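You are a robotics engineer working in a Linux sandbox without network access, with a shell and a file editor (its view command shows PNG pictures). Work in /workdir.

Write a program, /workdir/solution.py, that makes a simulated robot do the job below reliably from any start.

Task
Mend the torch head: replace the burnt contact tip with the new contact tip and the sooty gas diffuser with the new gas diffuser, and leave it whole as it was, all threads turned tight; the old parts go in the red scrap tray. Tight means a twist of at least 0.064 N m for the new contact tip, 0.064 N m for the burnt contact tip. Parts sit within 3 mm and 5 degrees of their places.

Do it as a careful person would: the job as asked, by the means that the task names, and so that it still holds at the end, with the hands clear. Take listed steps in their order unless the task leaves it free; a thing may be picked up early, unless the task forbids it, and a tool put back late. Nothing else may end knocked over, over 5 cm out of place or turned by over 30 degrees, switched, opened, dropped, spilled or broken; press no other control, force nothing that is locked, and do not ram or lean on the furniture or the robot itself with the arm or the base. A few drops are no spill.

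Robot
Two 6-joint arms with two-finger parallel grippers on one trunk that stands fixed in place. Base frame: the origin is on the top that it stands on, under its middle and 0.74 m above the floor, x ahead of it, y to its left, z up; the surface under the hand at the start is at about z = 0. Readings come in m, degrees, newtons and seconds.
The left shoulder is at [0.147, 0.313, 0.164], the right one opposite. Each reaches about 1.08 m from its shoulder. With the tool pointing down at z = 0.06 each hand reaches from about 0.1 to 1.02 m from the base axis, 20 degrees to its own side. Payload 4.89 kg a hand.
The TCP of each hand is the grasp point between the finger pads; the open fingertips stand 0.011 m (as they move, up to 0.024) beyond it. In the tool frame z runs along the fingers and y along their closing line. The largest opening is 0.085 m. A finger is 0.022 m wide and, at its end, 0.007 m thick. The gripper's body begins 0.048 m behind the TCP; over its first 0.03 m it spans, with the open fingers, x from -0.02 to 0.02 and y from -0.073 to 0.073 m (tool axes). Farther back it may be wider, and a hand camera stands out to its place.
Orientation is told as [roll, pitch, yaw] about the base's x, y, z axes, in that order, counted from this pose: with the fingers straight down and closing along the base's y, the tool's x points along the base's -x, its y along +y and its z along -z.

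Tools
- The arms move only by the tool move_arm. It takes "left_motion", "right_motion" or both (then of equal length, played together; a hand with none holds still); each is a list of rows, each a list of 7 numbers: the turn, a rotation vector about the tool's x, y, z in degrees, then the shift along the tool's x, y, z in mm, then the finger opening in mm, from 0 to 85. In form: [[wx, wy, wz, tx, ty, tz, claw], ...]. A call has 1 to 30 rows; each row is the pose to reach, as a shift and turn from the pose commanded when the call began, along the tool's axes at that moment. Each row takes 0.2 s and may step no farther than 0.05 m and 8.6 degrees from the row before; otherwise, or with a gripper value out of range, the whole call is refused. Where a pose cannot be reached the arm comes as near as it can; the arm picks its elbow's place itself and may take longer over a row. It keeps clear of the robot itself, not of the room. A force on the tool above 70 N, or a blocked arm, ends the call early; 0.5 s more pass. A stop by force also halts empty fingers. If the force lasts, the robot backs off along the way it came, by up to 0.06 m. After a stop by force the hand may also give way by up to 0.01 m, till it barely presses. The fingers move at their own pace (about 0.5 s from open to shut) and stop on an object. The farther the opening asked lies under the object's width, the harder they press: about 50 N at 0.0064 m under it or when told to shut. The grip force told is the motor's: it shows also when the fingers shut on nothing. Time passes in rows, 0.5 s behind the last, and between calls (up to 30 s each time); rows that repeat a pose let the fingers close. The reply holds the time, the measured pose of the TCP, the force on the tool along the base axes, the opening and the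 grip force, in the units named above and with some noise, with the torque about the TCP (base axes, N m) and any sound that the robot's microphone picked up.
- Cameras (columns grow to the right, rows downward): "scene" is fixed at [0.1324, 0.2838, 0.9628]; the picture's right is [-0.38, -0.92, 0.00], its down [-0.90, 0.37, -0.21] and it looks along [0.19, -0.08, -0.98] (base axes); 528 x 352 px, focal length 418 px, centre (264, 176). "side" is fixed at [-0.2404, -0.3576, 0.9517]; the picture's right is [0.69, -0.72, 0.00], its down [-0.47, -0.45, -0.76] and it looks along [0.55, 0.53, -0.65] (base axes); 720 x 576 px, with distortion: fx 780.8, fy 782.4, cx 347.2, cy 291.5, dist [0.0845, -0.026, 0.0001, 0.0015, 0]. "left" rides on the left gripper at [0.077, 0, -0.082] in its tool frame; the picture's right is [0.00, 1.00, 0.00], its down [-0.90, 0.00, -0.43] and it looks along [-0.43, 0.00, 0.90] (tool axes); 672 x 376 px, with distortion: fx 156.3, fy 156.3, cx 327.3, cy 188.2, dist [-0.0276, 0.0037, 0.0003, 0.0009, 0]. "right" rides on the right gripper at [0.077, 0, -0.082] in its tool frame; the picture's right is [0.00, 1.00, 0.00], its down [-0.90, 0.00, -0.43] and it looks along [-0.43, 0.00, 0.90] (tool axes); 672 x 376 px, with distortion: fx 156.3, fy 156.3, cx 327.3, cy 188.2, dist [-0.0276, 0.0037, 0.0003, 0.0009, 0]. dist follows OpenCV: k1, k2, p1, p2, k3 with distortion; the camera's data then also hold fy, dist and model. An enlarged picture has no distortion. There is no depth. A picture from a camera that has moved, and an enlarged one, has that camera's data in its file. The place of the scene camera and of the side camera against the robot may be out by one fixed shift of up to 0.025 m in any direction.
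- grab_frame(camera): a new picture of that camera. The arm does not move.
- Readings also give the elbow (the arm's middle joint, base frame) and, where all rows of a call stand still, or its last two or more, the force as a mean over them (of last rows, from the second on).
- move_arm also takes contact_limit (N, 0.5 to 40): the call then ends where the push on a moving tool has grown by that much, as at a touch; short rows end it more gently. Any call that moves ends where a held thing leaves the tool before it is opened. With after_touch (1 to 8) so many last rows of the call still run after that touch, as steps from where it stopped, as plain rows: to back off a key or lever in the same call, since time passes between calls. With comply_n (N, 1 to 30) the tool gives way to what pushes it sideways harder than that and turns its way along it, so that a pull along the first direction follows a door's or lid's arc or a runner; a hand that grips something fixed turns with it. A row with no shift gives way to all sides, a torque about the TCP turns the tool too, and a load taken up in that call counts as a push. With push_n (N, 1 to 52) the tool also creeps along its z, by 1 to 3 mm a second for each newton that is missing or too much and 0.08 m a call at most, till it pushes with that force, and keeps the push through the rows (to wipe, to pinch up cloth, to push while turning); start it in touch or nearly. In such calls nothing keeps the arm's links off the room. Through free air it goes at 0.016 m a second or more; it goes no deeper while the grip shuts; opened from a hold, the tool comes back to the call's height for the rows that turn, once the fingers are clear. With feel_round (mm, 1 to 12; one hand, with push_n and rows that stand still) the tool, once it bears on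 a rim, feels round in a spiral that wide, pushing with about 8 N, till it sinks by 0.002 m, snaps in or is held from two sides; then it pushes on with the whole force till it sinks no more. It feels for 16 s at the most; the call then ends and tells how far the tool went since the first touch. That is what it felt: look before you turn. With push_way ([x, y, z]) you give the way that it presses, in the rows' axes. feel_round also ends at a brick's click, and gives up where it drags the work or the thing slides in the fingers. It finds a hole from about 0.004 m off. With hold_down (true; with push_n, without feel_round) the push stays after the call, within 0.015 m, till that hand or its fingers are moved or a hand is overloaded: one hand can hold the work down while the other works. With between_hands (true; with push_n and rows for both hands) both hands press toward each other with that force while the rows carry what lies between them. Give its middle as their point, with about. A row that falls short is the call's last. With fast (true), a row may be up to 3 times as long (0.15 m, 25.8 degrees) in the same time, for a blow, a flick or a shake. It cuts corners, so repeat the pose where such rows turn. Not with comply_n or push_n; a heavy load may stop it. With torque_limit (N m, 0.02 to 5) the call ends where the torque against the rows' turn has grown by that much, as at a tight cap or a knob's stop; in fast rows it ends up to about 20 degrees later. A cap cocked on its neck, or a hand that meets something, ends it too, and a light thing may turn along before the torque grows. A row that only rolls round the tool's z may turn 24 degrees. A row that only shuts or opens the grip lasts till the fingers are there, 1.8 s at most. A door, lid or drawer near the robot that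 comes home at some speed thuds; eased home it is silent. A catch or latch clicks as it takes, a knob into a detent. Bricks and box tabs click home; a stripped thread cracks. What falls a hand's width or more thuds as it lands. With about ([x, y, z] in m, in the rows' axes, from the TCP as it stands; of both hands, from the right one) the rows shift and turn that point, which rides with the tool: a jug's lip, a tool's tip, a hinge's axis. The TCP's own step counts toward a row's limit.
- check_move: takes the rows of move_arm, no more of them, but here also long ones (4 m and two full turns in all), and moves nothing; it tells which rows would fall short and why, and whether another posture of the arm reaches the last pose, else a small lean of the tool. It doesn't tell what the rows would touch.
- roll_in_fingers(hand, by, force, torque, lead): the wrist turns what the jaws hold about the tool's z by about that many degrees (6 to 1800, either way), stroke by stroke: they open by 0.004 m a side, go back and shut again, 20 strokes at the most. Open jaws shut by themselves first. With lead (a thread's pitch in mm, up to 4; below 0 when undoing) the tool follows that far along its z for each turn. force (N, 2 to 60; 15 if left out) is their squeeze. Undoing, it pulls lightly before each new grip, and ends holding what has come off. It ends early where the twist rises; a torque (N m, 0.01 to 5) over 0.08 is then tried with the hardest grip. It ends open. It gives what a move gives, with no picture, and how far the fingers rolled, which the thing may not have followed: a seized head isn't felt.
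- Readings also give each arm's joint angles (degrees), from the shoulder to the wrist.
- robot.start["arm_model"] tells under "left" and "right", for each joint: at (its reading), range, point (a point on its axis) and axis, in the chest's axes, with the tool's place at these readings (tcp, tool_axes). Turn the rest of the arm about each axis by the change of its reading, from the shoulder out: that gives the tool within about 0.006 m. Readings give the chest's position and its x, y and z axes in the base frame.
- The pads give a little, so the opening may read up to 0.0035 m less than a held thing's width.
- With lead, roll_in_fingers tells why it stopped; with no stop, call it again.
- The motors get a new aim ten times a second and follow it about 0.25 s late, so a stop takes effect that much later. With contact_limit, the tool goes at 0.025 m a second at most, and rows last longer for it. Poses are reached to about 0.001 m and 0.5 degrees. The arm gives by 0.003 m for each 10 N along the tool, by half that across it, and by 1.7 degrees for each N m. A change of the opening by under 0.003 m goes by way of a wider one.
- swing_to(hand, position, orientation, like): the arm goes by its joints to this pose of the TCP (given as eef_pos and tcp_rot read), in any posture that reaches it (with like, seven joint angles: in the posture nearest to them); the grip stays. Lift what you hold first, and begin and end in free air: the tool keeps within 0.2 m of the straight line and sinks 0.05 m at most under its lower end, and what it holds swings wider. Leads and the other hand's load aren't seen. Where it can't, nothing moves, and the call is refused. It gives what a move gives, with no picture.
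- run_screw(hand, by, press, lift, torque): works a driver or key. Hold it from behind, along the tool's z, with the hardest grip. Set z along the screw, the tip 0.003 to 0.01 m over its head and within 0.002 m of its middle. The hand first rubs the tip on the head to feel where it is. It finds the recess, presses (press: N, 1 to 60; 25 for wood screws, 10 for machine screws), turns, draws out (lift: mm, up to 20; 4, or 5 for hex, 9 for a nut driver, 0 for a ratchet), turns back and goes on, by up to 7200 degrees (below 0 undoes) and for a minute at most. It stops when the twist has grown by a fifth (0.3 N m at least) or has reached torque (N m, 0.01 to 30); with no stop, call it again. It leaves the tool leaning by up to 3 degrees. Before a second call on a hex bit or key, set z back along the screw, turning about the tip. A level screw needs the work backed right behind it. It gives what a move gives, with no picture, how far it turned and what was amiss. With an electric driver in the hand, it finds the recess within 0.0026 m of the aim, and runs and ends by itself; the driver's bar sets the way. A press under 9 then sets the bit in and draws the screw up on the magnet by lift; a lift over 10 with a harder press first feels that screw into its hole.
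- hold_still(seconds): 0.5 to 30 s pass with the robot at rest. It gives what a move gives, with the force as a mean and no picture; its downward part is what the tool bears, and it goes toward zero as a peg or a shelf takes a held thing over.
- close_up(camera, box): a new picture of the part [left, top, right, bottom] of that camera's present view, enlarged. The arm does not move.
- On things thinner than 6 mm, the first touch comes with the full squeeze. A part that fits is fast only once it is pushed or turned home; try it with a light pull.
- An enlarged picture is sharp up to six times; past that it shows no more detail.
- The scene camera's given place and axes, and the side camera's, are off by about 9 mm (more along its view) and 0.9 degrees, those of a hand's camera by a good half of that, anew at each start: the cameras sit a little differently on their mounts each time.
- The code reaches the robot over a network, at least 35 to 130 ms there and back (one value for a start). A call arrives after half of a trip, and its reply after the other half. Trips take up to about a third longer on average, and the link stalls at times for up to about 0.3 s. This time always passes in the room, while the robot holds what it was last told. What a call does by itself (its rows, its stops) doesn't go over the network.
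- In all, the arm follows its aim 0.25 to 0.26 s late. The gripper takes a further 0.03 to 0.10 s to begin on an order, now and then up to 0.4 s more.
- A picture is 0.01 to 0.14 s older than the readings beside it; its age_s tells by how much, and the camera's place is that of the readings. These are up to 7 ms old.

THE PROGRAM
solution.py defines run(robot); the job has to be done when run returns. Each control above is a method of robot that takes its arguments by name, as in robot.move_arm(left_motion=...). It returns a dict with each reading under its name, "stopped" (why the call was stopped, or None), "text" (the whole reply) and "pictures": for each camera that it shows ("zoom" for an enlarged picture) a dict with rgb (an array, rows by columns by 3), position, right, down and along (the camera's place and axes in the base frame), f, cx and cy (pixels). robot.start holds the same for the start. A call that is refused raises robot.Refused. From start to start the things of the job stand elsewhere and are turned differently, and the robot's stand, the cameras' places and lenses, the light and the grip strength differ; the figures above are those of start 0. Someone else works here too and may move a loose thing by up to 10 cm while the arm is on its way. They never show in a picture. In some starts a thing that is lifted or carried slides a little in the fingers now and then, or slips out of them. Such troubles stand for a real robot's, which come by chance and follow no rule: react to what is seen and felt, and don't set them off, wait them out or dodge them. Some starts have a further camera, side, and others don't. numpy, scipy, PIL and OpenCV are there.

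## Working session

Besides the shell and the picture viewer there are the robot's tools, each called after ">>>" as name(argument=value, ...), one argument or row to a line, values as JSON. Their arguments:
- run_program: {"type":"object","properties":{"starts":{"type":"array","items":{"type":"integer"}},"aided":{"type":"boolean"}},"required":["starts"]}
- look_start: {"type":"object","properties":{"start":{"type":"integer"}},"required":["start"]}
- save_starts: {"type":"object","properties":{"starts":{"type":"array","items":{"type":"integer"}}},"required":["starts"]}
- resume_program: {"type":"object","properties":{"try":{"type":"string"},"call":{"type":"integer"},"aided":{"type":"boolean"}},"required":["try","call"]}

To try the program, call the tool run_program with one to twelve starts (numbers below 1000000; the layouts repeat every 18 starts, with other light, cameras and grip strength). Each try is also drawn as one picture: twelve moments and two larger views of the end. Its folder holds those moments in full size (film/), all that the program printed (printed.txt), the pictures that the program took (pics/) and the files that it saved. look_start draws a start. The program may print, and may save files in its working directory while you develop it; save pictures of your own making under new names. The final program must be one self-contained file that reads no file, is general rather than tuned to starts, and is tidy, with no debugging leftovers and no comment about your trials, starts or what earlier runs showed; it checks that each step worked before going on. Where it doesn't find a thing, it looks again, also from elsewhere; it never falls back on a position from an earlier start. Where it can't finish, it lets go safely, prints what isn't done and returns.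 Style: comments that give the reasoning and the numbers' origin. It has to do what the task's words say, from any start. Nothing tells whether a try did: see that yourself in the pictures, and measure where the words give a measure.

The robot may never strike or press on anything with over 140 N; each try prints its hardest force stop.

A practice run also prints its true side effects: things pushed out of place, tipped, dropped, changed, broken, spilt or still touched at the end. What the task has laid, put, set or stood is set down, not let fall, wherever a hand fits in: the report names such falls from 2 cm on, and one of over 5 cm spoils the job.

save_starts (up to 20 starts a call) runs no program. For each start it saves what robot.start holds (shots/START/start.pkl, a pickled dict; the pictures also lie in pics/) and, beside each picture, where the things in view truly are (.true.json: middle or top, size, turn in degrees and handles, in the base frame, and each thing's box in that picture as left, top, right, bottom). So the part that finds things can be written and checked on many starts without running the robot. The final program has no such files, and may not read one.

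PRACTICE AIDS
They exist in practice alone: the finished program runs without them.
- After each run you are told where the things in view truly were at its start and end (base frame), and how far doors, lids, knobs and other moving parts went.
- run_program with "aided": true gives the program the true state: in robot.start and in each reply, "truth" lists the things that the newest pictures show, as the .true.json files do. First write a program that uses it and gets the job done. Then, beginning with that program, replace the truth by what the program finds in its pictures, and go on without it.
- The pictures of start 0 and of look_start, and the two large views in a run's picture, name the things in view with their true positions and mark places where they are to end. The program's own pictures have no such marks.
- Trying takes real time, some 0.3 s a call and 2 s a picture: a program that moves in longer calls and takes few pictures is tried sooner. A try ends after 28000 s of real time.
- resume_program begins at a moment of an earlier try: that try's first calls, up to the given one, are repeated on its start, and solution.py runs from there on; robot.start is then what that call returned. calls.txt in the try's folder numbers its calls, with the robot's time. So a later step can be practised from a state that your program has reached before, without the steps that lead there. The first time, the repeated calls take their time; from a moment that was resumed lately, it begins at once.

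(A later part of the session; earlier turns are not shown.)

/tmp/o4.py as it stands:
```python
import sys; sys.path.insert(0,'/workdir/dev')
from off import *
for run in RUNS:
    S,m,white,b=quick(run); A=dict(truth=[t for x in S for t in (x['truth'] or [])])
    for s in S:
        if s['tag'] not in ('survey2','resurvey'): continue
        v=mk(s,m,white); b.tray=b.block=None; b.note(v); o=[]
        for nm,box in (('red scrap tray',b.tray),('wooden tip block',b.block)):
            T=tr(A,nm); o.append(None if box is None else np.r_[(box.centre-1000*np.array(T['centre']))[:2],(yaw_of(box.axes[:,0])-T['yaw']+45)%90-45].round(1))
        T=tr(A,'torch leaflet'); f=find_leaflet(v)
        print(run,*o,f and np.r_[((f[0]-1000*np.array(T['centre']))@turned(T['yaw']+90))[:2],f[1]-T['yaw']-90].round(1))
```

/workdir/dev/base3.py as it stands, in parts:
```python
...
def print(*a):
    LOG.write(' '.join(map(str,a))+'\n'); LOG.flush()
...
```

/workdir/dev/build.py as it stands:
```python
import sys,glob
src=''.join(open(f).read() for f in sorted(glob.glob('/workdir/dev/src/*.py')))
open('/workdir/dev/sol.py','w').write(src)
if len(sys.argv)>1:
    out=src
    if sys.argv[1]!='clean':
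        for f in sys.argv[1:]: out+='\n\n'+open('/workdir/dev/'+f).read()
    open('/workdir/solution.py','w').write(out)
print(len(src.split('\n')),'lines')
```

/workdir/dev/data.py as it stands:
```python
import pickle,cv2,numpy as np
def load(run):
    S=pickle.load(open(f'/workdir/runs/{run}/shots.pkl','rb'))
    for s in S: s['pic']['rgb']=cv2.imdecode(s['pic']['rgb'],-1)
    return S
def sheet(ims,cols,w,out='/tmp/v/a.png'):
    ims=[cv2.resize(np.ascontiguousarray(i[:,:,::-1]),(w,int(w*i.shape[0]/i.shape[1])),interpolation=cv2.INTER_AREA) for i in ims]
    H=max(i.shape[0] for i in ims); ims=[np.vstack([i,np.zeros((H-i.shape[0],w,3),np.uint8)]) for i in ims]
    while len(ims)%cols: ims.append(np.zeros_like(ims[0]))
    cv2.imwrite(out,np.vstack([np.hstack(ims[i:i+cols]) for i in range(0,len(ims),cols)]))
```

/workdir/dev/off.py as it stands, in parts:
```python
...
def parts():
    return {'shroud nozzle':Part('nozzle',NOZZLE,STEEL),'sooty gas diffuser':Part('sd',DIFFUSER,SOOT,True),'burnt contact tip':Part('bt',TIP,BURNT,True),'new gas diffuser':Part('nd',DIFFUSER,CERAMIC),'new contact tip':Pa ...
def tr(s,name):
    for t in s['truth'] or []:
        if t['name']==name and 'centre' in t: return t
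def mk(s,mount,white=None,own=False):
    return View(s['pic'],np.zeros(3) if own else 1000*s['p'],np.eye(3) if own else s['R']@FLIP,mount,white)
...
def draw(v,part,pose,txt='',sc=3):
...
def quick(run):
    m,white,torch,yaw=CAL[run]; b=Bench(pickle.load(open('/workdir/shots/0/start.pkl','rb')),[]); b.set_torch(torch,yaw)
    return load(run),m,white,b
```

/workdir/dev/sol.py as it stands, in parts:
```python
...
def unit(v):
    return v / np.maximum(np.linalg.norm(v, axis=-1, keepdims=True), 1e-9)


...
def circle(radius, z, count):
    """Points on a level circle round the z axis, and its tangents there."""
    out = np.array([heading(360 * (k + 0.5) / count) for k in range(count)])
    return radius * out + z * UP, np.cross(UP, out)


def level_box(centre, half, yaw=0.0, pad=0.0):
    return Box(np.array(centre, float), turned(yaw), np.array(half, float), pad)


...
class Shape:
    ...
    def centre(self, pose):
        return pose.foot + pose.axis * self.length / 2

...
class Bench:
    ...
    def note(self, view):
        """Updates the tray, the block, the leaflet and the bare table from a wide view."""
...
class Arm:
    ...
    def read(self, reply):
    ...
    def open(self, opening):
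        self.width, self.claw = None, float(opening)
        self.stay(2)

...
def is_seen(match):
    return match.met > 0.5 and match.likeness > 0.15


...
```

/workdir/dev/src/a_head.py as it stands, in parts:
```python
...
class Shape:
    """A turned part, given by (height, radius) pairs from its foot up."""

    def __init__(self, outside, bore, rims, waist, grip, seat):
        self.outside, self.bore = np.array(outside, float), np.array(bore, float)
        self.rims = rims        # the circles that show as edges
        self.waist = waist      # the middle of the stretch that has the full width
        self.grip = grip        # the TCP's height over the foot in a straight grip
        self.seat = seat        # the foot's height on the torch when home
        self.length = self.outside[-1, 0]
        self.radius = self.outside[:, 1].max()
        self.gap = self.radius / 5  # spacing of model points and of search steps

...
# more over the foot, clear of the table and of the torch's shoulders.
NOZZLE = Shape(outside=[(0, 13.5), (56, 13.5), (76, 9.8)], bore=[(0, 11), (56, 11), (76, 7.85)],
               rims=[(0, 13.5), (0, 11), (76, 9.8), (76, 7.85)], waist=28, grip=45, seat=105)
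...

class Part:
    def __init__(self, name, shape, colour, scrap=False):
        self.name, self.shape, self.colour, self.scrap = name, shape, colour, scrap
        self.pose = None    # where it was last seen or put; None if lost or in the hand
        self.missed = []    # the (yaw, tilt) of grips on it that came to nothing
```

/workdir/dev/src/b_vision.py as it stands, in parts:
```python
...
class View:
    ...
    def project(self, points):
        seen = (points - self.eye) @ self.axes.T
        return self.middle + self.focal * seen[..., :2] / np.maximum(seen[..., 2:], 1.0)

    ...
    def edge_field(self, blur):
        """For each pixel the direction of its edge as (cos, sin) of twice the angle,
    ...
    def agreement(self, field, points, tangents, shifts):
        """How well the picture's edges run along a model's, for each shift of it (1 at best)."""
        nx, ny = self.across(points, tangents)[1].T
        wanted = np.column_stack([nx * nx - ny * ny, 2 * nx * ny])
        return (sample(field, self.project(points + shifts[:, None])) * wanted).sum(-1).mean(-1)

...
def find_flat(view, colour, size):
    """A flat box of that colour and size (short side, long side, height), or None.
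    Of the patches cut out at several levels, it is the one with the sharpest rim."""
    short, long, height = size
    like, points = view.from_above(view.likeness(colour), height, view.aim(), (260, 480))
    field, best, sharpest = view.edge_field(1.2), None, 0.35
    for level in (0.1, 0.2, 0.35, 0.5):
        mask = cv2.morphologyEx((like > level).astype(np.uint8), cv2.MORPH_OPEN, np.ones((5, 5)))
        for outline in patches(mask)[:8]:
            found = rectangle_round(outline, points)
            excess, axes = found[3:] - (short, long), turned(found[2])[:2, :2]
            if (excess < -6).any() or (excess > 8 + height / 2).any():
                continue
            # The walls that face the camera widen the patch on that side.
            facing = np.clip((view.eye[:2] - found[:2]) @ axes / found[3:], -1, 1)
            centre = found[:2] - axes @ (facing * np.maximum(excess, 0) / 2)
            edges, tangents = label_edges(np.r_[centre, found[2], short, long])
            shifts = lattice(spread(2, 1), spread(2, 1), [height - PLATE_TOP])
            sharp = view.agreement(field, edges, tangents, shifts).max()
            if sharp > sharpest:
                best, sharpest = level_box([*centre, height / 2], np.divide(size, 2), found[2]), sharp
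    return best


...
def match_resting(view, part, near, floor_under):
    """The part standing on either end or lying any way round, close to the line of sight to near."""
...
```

```bash
cd /workdir/dev && python3 - <<'EOF'
s=open('src/b_vision.py').read()
s=s.replace("""or None.
    Of the patches cut out at several levels, it is the one with the sharpest rim.\"\"\"""","""or None.
    It is cut out at several levels of likeness, and must have a sharp rim.\"\"\"""")
s=s.replace("    field, best, sharpest = view.edge_field(1.2), None, 0.35\n","    field = view.edge_field(1.2)\n")
s=s.replace("""            sharp = view.agreement(field, edges, tangents, shifts).max()
            if sharp > sharpest:
                best, sharpest = level_box([*centre, height / 2], np.divide(size, 2), found[2]), sharp
    return best
""","""            if view.agreement(field, edges, tangents, shifts).max() > 0.35:
                return level_box([*centre, height / 2], np.divide(size, 2), found[2])
    return None
""")
open('src/b_vision.py','w').write(s)
EOF
python3 build.py; python3 /tmp/o4.py | awk '{print}' | head -14 | cut -c1-80; cat > /tmp/o6.py <<'EOF'
import sys; sys.path.insert(0,'/workdir/dev')
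from off import *
ims=[]; P=parts()
for run in sys.argv[1:]:
    S,m,white,b=quick(run); b.note(mk([x for x in S if x['tag']=='survey2'][0],m,white)); seen=set()
    for i,s in enumerate(S):
        kind,_,nm=s['tag'].partition(' ')
        if kind not in ('far','near','lie') or nm not in P: continue
        T=tr(s,nm)
        if T is None: print(run,s['tag'],'no truth'); continue
        c=1000*np.array(T['centre'])
        if c[2]>100: continue
        if kind=='near' and (nm in seen): continue
        if kind=='near': seen.add(nm)
        v=mk(s,m,white); t=time.time(); M=match_resting(v,P[nm],c+[4,-5,0],b.floor_under)
        e=P[nm].shape.centre(M.pose)-c
        print(run,i,s['tag'],f'{time.time()-t:.1f}s met {M.met:.2f} col {M.likeness:.2f}',e,'axis',M.pose.axis,'tilt',T['tilt'], '<<<<' if np.linalg.norm(e)>2 or not is_seen(M) else '')
        ims.append(draw(v,P[nm],M.pose,f'{run[9:]} {i} {M.met:.2f} {M.likeness:.2f}'))
sheet(ims,9,215)
EOF
rm -f /tmp/v/a.png; python3 /tmp/o6.py 014_start2 014_start3 014_start5 012_start13 012_start16 012_start7
```

```text
1442 lines
012_start0 [ 0.9 -0.3  0.3] [-1.1 -1.6  0.2] [-92.    0.3   0.2]
012_start1 [ 0.8 -1.1 -0.2] [-4.5 -2.  -0.5] [-93.5   0.9  -0.5]
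012_start2 [0.4 0.3 0.6] [ 3.3 -4.4 -0.1] [-91.8  -3.1  -0.2]
012_start5 [-1.7 -0.3  0.5] [-2.3 -4.5  0.2] [-92.2  -1.5   0.1]
012_start7 [ 0.8 -1.1 -0.7] [ 1.6 -4.9  0.2] [-92.5  -2.1  -0.2]
012_start10 [-1.6 -0.4  0. ] [-0.  -5.1  0.3] [-95.    1.8   0.7]
012_start13 [ 1.3 -0.7 -0.4] [ 3.8 -3.9  0.4] [-92.7   1.2  -0. ]
012_start16 [ 1.5 -0.  -0.2] [ 2.3 -4.9  0.6] [-93.   -3.2  -0. ]
014_start2 [1.  0.5 0.1] [ 2.2 -3.2 -1.9] [-93.2  -2.1  -0.6]
014_start2 [1.5 0.1 0.1] [ 2.8 -2.2 -0.6] [-93.7  -3.3  -0.6]
014_start2 [1.4 0.5 0.1] [ 2.2 -3.2 -1.8] [-93.2  -2.4  -0.6]
014_start2 [1.6 0.1 0.4] [ 4.7 -4.3 -0.9] [-92.7  -3.   -0.6]
014_start2 [1.1 0.2 0.6] [ 2.4 -6.4 -1. ] None
014_start2 [ 1.7 -0.1 -0. ] [ 3.6 -5.3 -0.6] None
014_start2 7 far shroud nozzle 1.2s met 0.40 col 0.72 [-0.63 -0.61 -0.47] axis [-0.92 -0.39  0.  ] tilt 90 <<<<
014_start2 8 lie shroud nozzle 1.4s met 0.39 col 0.63 [-0.07 -0.23 -0.6 ] axis [0.87 0.49 0.  ] tilt 90 <<<<
014_start2 9 lie shroud nozzle 1.4s met 0.19 col 0.69 [-3.29 -0.96 -0.48] axis [0.78 0.63 0.  ] tilt 90 <<<<
014_start2 12 far sooty gas diffuser 1.1s met 0.67 col 0.80 [0.42 0.69 0.04] axis [-0.  0. -1.] tilt 0 
014_start2 13 lie sooty gas diffuser 1.0s met 0.86 col 0.78 [-0.29 -0.19  0.13] axis [-0.  0.  1.] tilt 0 
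014_start2 14 lie sooty gas diffuser 1.0s met 0.81 col 0.81 [-0.11 -0.33  0.14] axis [0. 0. 1.] tilt 0 
014_start2 17 far burnt contact tip 2.0s met 0.66 col 0.75 [-0.48 -0.36 -0.03] axis [0.59 0.81 0.  ] tilt 90 
014_start2 18 lie burnt contact tip 2.0s met 0.46 col 0.83 [ 0.01 -0.1  -0.08] axis [0.6 0.8 0. ] tilt 90 <<<<
014_start2 19 lie burnt contact tip 2.2s met 0.44 col 0.82 [-0.27 -0.3  -0.07] axis [ 0.6  0.8 -0. ] tilt 90 <<<<
014_start2 22 near new contact tip 2.6s met 0.61 col 0.79 [-0.15 -0.28 -0.29] axis [-0.02  0.    1.  ] tilt 0 
014_start2 25 far new contact tip 2.6s met 0.55 col 0.69 [ 0.48  0.32 -0.03] axis [-0.85 -0.52  0.  ] tilt 90 
014_start2 26 lie new contact tip 1.9s met 0.65 col 0.65 [ 0.2   0.48 -0.16] axis [-0.85 -0.53  0.  ] tilt 90 
014_start2 27 lie new contact tip 1.9s met 0.60 col 0.68 [ 0.4   0.43 -0.16] axis [-0.85 -0.53  0.  ] tilt 90 
014_start2 28 near new gas diffuser 0.7s met 0.96 col 0.91 [-0.47  0.47  0.22] axis [ 0. -0. -1.] tilt 0 
014_start2 30 far new gas diffuser 0.7s met 0.92 col 0.81 [0.64 0.23 0.04] axis [-0. -0. -1.] tilt 180 
014_start2 31 lie new gas diffuser 0.7s met 0.96 col 0.83 [-0.16  0.2   0.14] axis [-0.  0.  1.] tilt 180 
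014_start2 32 lie new gas diffuser 0.6s met 0.93 col 0.81 [0.05 0.11 0.17] axis [ 0. -0.  1.] tilt 180 
014_start3 7 far shroud nozzle 1.1s met 0.35 col 0.91 [ 2.24 -3.33 -0.49] axis [ 0.76  0.65 -0.  ] tilt 90 <<<<
014_start3 8 lie shroud nozzle 0.9s met 0.45 col 0.69 [ 0.51 -0.28 -0.5 ] axis [0.78 0.63 0.  ] tilt 90 <<<<
014_start3 9 lie shroud nozzle 1.0s met 0.69 col 0.76 [ 0.09 -0.14 -0.51] axis [0.79 0.61 0.  ] tilt 90 
014_start3 12 far sooty gas diffuser 0.8s met 0.80 col 0.76 [-0.45  0.28  0.07] axis [-0.86 -0.51 -0.  ] tilt 90 
014_start3 13 lie sooty gas diffuser 1.0s met 0.83 col 0.77 [-0.25  0.16  0.3 ] axis [-0.86 -0.51  0.  ] tilt 90 
014_start3 14 lie sooty gas diffuser 0.8s met 0.76 col 0.76 [-0.55  0.15  0.23] axis [-0.86 -0.52  0.  ] tilt 90 
014_start3 22 near new contact tip 2.5s met 0.73 col 0.85 [-0.04 -0.66 -0.17] axis [-0.01  0.    1.  ] tilt 0 
014_start3 25 far new contact tip 2.8s met 0.72 col 0.61 [-0.24  0.3  -0.04] axis [-0.99 -0.15  0.  ] tilt 90 
014_start3 26 lie new contact tip 2.2s met 0.80 col 0.67 [ 0.01 -0.18 -0.13] axis [-0.99 -0.15  0.  ] tilt 90 
014_start3 27 lie new contact tip 1.9s met 0.75 col 0.66 [-0.01 -0.07 -0.18] axis [-0.99 -0.15  0.  ] tilt 90 
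014_start3 28 near new gas diffuser 0.7s met 0.98 col 0.91 [-0.39  0.36  0.53] axis [-0. -0. -1.] tilt 0 
014_start3 30 far new gas diffuser 0.7s met 0.98 col 0.78 [-0.06  0.11  0.07] axis [0. 0. 1.] tilt 0 
014_start3 31 lie new gas diffuser 0.6s met 0.95 col 0.84 [-0.15 -0.01  0.32] axis [-0.  0.  1.] tilt 0 
014_start3 32 lie new gas diffuser 0.7s met 0.96 col 0.83 [-0.48 -0.01  0.36] axis [0. 0. 1.] tilt 0 
014_start5 7 far shroud nozzle 1.1s met 0.57 col 0.83 [-1.5   0.49 -0.42] axis [ 0.88  0.48 -0.01] tilt 90 
014_start5 8 lie shroud nozzle 0.9s met 0.38 col 0.67 [ 0.28  0.27 -0.65] axis [-0.88 -0.48 -0.  ] tilt 90 <<<<
014_start5 9 lie shroud nozzle 1.3s met 0.59 col 0.74 [-0.12  0.28 -0.51] axis [0.87 0.49 0.  ] tilt 90 
014_start5 far sooty gas diffuser no truth
014_start5 lie sooty gas diffuser no truth
014_start5 lie sooty gas diffuser no truth
014_start5 17 far burnt contact tip 2.1s met 0.70 col 0.83 [-0.82 -0.77 -0.06] axis [ 0.07 -1.   -0.  ] tilt 90 
014_start5 18 lie burnt contact tip 2.1s met 0.64 col 0.65 [-0.06 -0.4  -0.22] axis [ 0.07 -1.   -0.  ] tilt 90 
014_start5 19 lie burnt contact tip 1.9s met 0.49 col 0.67 [ 0.06 -0.47 -0.13] axis [ 0.06 -1.    0.  ] tilt 90 <<<<
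014_start5 22 near new contact tip 2.2s met 0.58 col 0.55 [-0.21  0.26 -0.19] axis [-0.01 -0.    1.  ] tilt 0 
014_start5 25 far new contact tip 1.9s met 0.69 col 0.67 [-0.03  1.4  -0.04] axis [ 0.87  0.5  -0.  ] tilt 90 
014_start5 26 lie new contact tip 2.0s met 0.60 col 0.62 [-0.27  0.44 -0.12] axis [ 0.87  0.5  -0.  ] tilt 90 
014_start5 27 lie new contact tip 2.3s met 0.65 col 0.61 [-0.12  0.46 -0.15] axis [ 0.87  0.5  -0.  ] tilt 90 
014_start5 28 near new gas diffuser 0.9s met 0.95 col 0.88 [-0.34 -0.1   0.31] axis [0. 0. 1.] tilt 0 
014_start5 30 far new gas diffuser 0.8s met 0.90 col 0.88 [-0.86 -0.31  0.05] axis [0. 0. 1.] tilt 0 
014_start5 31 lie new gas diffuser 0.8s met 0.98 col 0.75 [-0.59 -0.12  0.17] axis [ 0. -0.  1.] tilt 0 
014_start5 32 lie new gas diffuser 0.8s met 0.91 col 0.89 [-0.29 -0.41  0.2 ] axis [ 0. -0.  1.] tilt 0 
012_start13 2 far new contact tip 2.1s met 0.71 col 0.70 [ 0.77 -0.16 -0.01] axis [ 0. -0.  1.] tilt 0 
012_start13 3 far new gas diffuser 0.9s met 0.94 col 0.61 [0.42 0.1  0.03] axis [ 0.  0. -1.] tilt 0 
012_start13 16 near new gas diffuser 0.9s met 0.97 col 0.69 [-0.68  0.42  0.27] axis [0. 0. 1.] tilt 0 
012_start13 21 near shroud nozzle 1.3s met 0.65 col 0.92 [-0.47  0.37  0.14] axis [ 0.01 -0.    1.  ] tilt 0 
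012_start16 2 far new contact tip 2.5s met 0.68 col 0.65 [ 0.24 -0.08 -0.03] axis [-0.01  0.    1.  ] tilt 0 
012_start16 3 far new gas diffuser 1.0s met 0.95 col 0.77 [-0.46 -0.12  0.1 ] axis [ 0. -0. -1.] tilt 0 
012_start16 16 near shroud nozzle 1.3s met 0.58 col 0.72 [0.02 0.77 0.19] axis [0.01 0.   1.  ] tilt 0 
012_start7 2 far new contact tip 2.1s met 0.86 col 0.87 [-1.55 -1.39 -0.05] axis [-0.  0.  1.] tilt 0 <<<<
012_start7 3 far new gas diffuser 0.7s met 0.95 col 0.70 [-1.38  0.62  0.06] axis [-0.  0.  1.] tilt 0 
012_start7 16 near shroud nozzle 1.3s met 0.49 col 0.69 [-0.08 -0.32 -0.05] axis [-0.  0.  1.] tilt 0 <<<<
```

View /tmp/v/a.png

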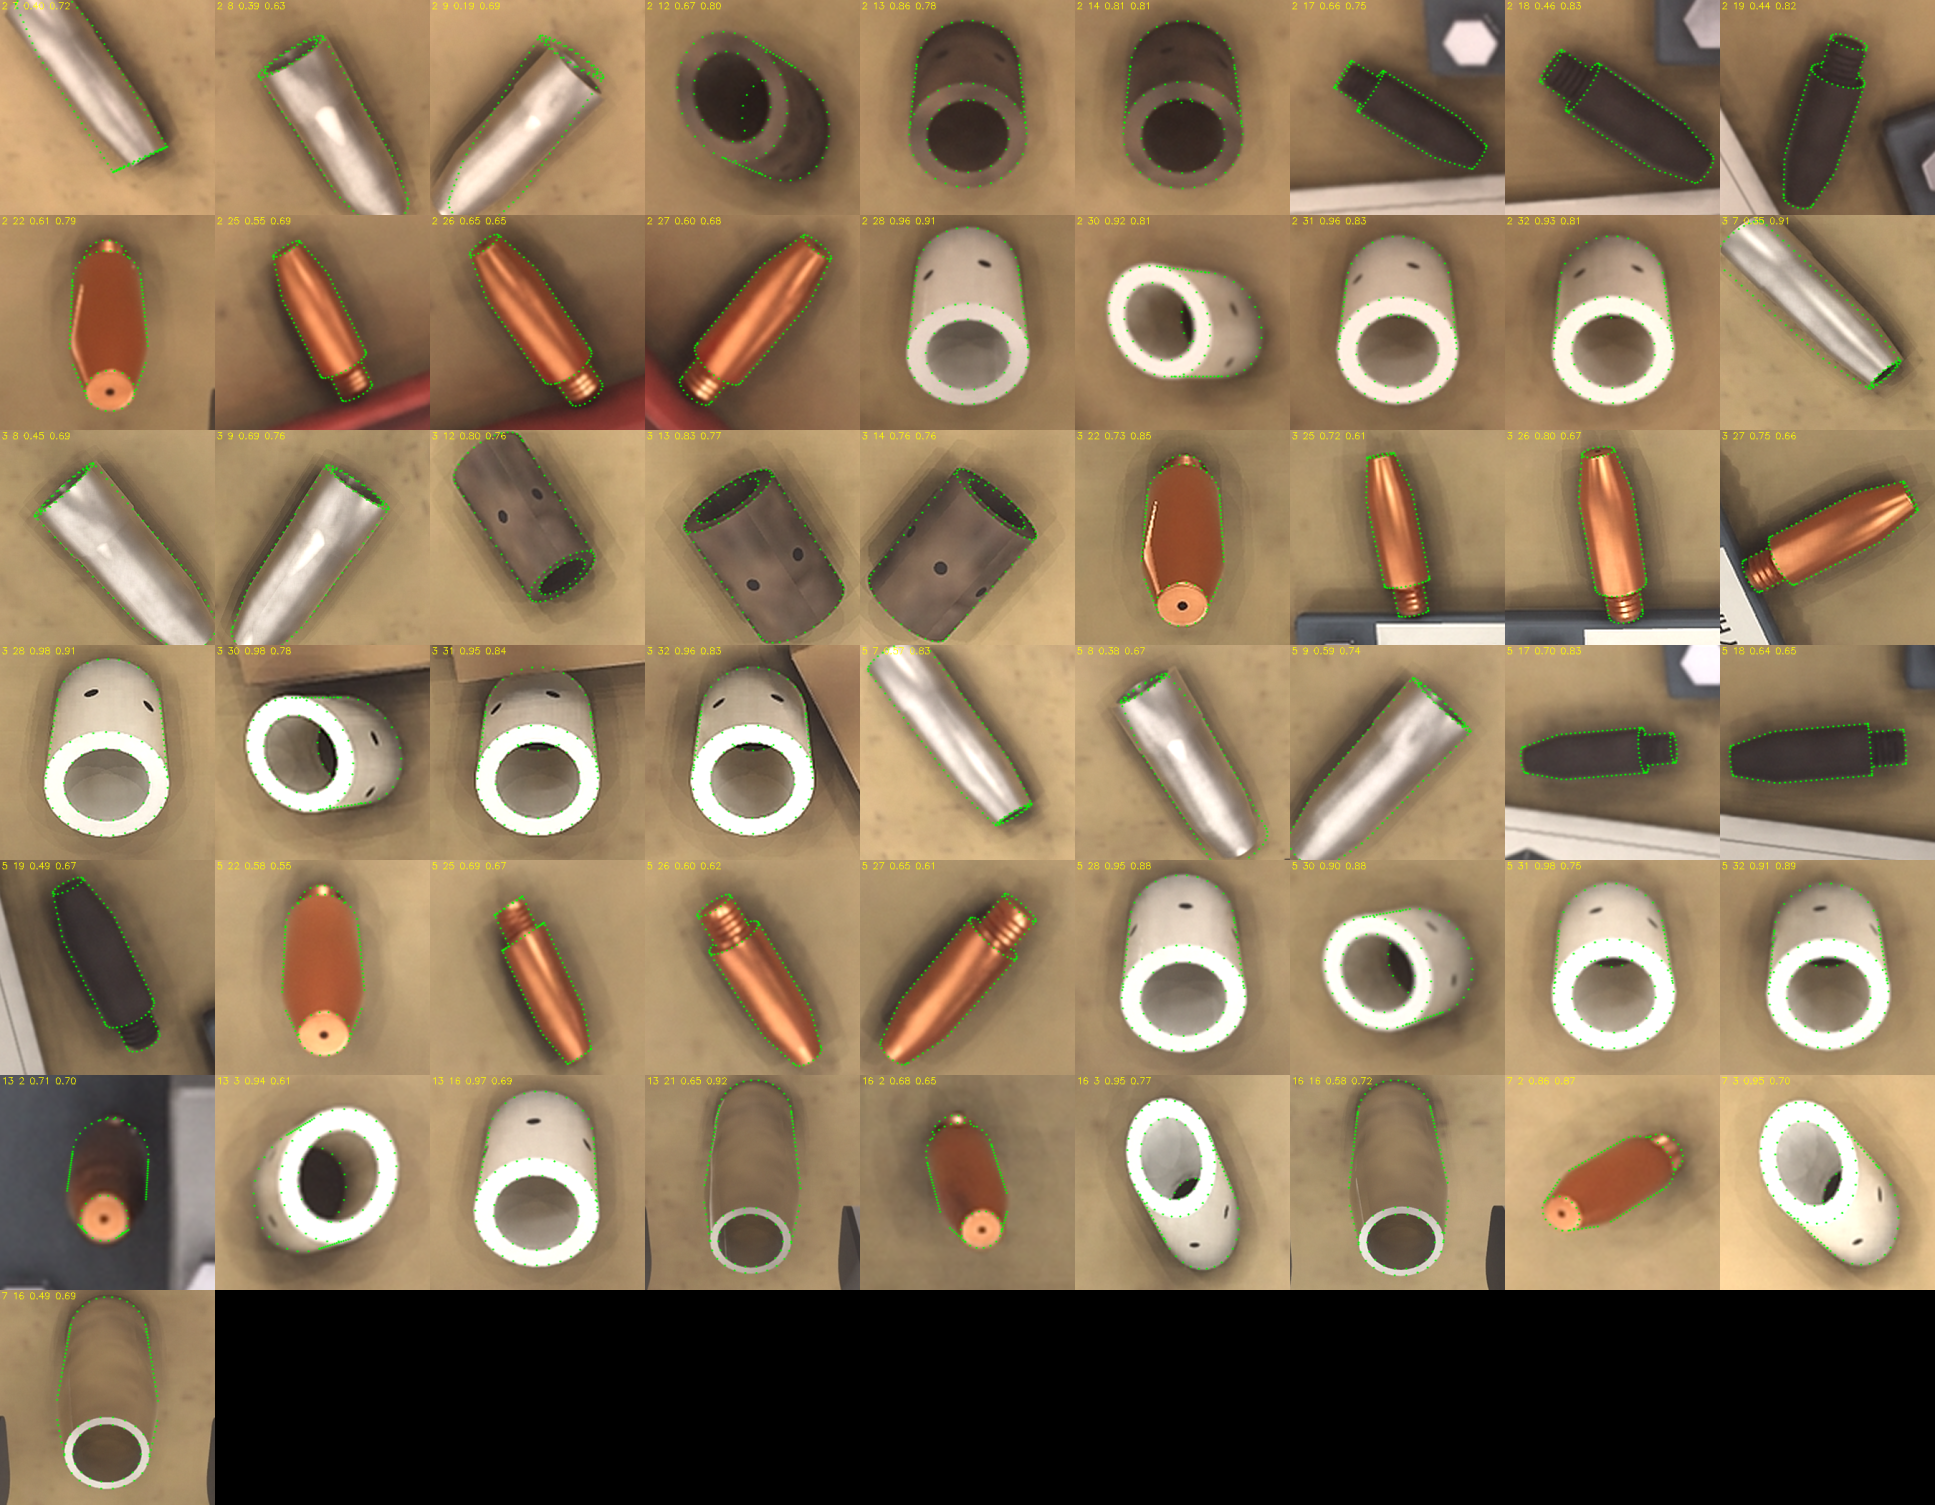

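```bash
cd /workdir/dev && cat > /tmp/o7.py <<'EOF'
import sys; sys.path.insert(0,'/workdir/dev')
from off import *
ims=[]; P=parts()
def rect(run,i,nm,sc,z=None):
    S,m,white,b=quick(run); s=S[i]; v=mk(s,m,white); p=P[nm]; c=1000*np.array(tr(s,nm)['centre'])
    M=match_resting(v,p,c,b.floor_under); a=M.pose.axis; c=p.shape.centre(M.pose); c[2]=p.shape.radius
    n=unit(np.cross(a,v.eye-c)); L=p.shape.length/2+5; W=p.shape.radius+5
    u,w=np.meshgrid(np.arange(-L,L,1/sc),np.arange(-W,W,1/sc))
    im=cv2.remap(v.rgb,v.project(c+u[...,None]*a+w[...,None]*n).astype(np.float32),None,cv2.INTER_CUBIC)
    im=(255*np.clip((im-30)/150,0,1)**0.8).astype(np.uint8)
    for zz,r in p.shape.outside:
        for sg in (1,-1): cv2.circle(im,(int((zz+5)*sc),int((W+sg*r)*sc)),2,(0,255,0),-1)
    return im
for run,i in (('014_start3',8),('014_start3',9),('014_start5',9),('014_start2',8)): ims.append(rect(run,i,'shroud nozzle',11))
for run,i,nm in (('014_start3',26,'new contact tip'),('014_start3',27,'new contact tip'),('014_start5',18,'burnt contact tip'),('014_start2',18,'burnt contact tip')): ims.append(rect(run,i,nm,19))
sheet(ims,2,946)
EOF
rm -f /tmp/v/a.png; python3 /tmp/o7.py
```

```text
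(no output)
```

View /tmp/v/a.png

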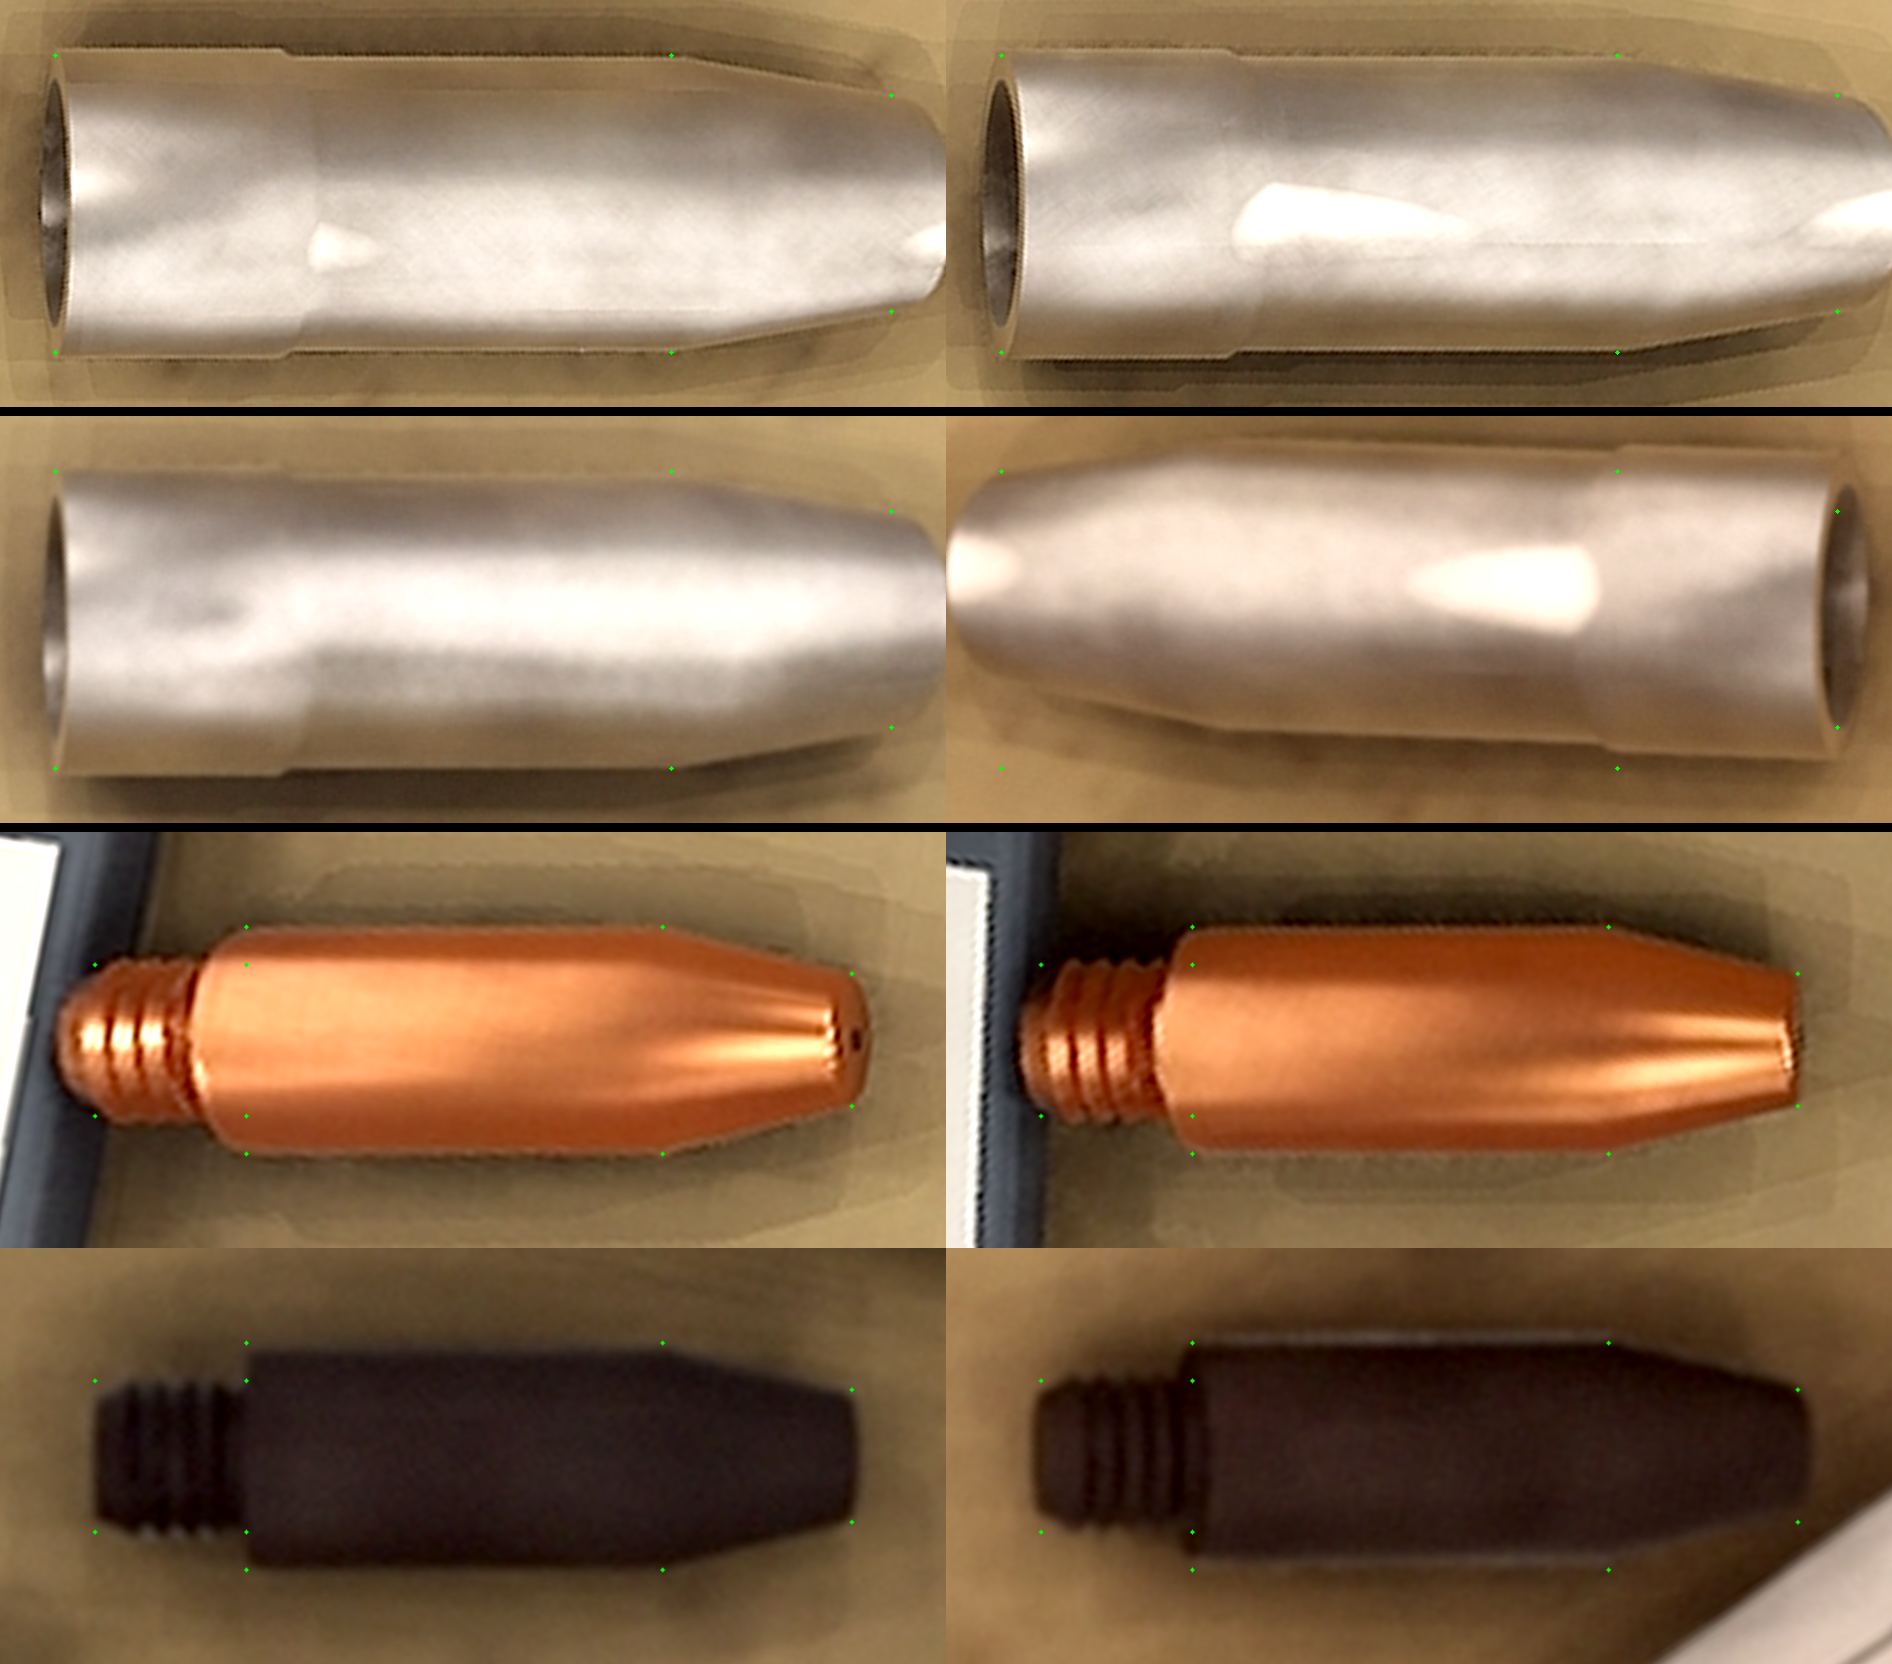

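```bash
cd /workdir/dev && python3 - <<'EOF'
s=open('src/a_head.py').read()
a=s.index('NOZZLE = Shape('); b=s.index('class Part:')
s=s[:a]+'''NOZZLE = Shape(outside=[(0, 14), (20.5, 14), (21.5, 13.3), (57, 13.3), (76, 9.8)],
               bore=[(0, 11.2), (57, 11.2), (76, 7.85)], rims=[(0, 14), (0, 11.2), (76, 9.8), (76, 7.85)],
               radius=13.5, waist=30, grip=45, seat=105)
DIFFUSER = Shape(outside=[(0, 10), (28, 10)], bore=[(0, 7), (28, 7)],
                 rims=[(0, 10), (0, 7), (28, 10), (28, 7)], radius=10, waist=14, grip=30, seat=127)
TIP = Shape(outside=[(0, 3), (1.7, 4.1), (8, 4.1), (8.01, 5.85), (30, 5.85), (40, 3.4)],
            bore=[(0, -1), (40, -1)], rims=[(0, 3), (8, 5.85), (40, 3.4)],
            radius=6, waist=19, grip=36, seat=137)


'''+s[b:]
s=s.replace("rims, waist, grip, seat):","rims, radius, waist, grip, seat):").replace("        self.radius = self.outside[:, 1].max()\n","").replace("        self.waist = waist ","        self.radius = radius    # half the width that the fingers feel\n        self.waist = waist ")
open('src/a_head.py','w').write(s)
EOF
python3 build.py; rm -f /tmp/v/a.png; python3 /tmp/o6.py 014_start2 014_start3 014_start5 012_start13 012_start16 012_start7 | grep -E 'nozzle|tip' | cut -c1-130
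```

```text
1444 lines
014_start2 7 far shroud nozzle 1.7s met 0.40 col 0.72 [-0.71 -0.5  -0.48] axis [-0.92 -0.38  0.01] tilt 90 <<<<
014_start2 8 lie shroud nozzle 1.5s met 0.60 col 0.60 [ 0.04 -0.3  -0.68] axis [ 0.88  0.47 -0.  ] tilt 90 
014_start2 9 lie shroud nozzle 1.5s met 0.21 col 0.71 [-2.4  -0.85 -0.57] axis [-0.94 -0.34  0.  ] tilt 90 <<<<
014_start2 17 far burnt contact tip 2.5s met 0.68 col 0.75 [-0.47 -0.33 -0.03] axis [0.59 0.81 0.  ] tilt 90 
014_start2 18 lie burnt contact tip 2.6s met 0.54 col 0.82 [-0.21 -0.11 -0.1 ] axis [ 0.6  0.8 -0. ] tilt 90 
014_start2 19 lie burnt contact tip 2.5s met 0.60 col 0.83 [-0.34 -0.19 -0.08] axis [ 0.59  0.8  -0.  ] tilt 90 
014_start2 22 near new contact tip 2.6s met 0.71 col 0.79 [-0.35 -0.33 -0.16] axis [-0.01  0.    1.  ] tilt 0 
014_start2 25 far new contact tip 2.5s met 0.60 col 0.69 [ 0.48  0.25 -0.02] axis [-0.85 -0.52  0.  ] tilt 90 
014_start2 26 lie new contact tip 2.6s met 0.69 col 0.65 [ 0.13  0.49 -0.05] axis [-0.85 -0.52  0.  ] tilt 90 
014_start2 27 lie new contact tip 2.6s met 0.66 col 0.68 [ 0.42  0.33 -0.07] axis [-0.85 -0.53  0.  ] tilt 90 
014_start3 7 far shroud nozzle 1.5s met 0.33 col 0.91 [ 2.49 -3.51 -0.49] axis [ 0.76  0.65 -0.  ] tilt 90 <<<<
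014_start3 8 lie shroud nozzle 1.5s met 0.54 col 0.69 [ 0.34 -0.29 -0.42] axis [0.78 0.62 0.  ] tilt 90 
014_start3 9 lie shroud nozzle 1.5s met 0.73 col 0.76 [ 0.02 -0.24 -0.3 ] axis [0.79 0.61 0.  ] tilt 90 
014_start3 22 near new contact tip 2.5s met 0.79 col 0.85 [-0.2  -0.6  -0.04] axis [-0.  0.  1.] tilt 0 
014_start3 25 far new contact tip 2.5s met 0.76 col 0.61 [-0.28  0.3  -0.03] axis [-0.99 -0.14  0.  ] tilt 90 
014_start3 26 lie new contact tip 2.6s met 0.85 col 0.68 [-0.01 -0.14  0.1 ] axis [-0.99 -0.15 -0.  ] tilt 90 
014_start3 27 lie new contact tip 2.6s met 0.82 col 0.66 [ 0.01 -0.17  0.05] axis [-0.99 -0.15  0.  ] tilt 90 
014_start5 7 far shroud nozzle 1.3s met 0.62 col 0.84 [-1.45  0.61 -0.51] axis [ 0.88  0.48 -0.  ] tilt 90 
014_start5 8 lie shroud nozzle 1.4s met 0.39 col 0.68 [ 0.2   0.33 -0.42] axis [-0.88 -0.48 -0.  ] tilt 90 <<<<
014_start5 9 lie shroud nozzle 1.4s met 0.60 col 0.74 [-0.09  0.16 -0.53] axis [0.87 0.49 0.  ] tilt 90 
014_start5 17 far burnt contact tip 2.5s met 0.73 col 0.83 [-0.88 -0.65 -0.03] axis [ 0.07 -1.   -0.  ] tilt 90 
014_start5 18 lie burnt contact tip 2.6s met 0.70 col 0.65 [-0.16 -0.46 -0.17] axis [ 0.07 -1.   -0.  ] tilt 90 
014_start5 19 lie burnt contact tip 2.6s met 0.63 col 0.67 [-0.08 -0.32 -0.05] axis [ 0.07 -1.    0.  ] tilt 90 
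014_start5 22 near new contact tip 2.6s met 0.71 col 0.55 [-0.35  0.18 -0.1 ] axis [-0.  0.  1.] tilt 0 
014_start5 25 far new contact tip 2.6s met 0.73 col 0.67 [-0.01  1.38 -0.01] axis [ 0.87  0.5  -0.  ] tilt 90 
014_start5 26 lie new contact tip 2.5s met 0.69 col 0.62 [-0.31  0.48 -0.  ] axis [ 0.87  0.5  -0.  ] tilt 90 
014_start5 27 lie new contact tip 2.6s met 0.71 col 0.61 [-0.11  0.4  -0.  ] axis [ 0.87  0.5  -0.  ] tilt 90 
012_start13 2 far new contact tip 2.3s met 0.73 col 0.70 [ 0.79 -0.18  0.01] axis [0. 0. 1.] tilt 0 
012_start13 21 near shroud nozzle 1.1s met 0.71 col 0.92 [-0.19  0.28  0.1 ] axis [0. 0. 1.] tilt 0 
012_start16 2 far new contact tip 2.5s met 0.74 col 0.65 [ 0.13 -0.06 -0.02] axis [-0.  0.  1.] tilt 0 
012_start16 16 near shroud nozzle 1.6s met 0.77 col 0.72 [0.31 0.82 0.14] axis [ 0. -0.  1.] tilt 0 
012_start7 2 far new contact tip 2.6s met 0.90 col 0.88 [-1.66 -1.23 -0.02] axis [-0.  0.  1.] tilt 0 <<<<
012_start7 16 near shroud nozzle 1.4s met 0.61 col 0.69 [ 0.25 -0.35 -0.14] axis [-0.01  0.    1.  ] tilt 0 
```

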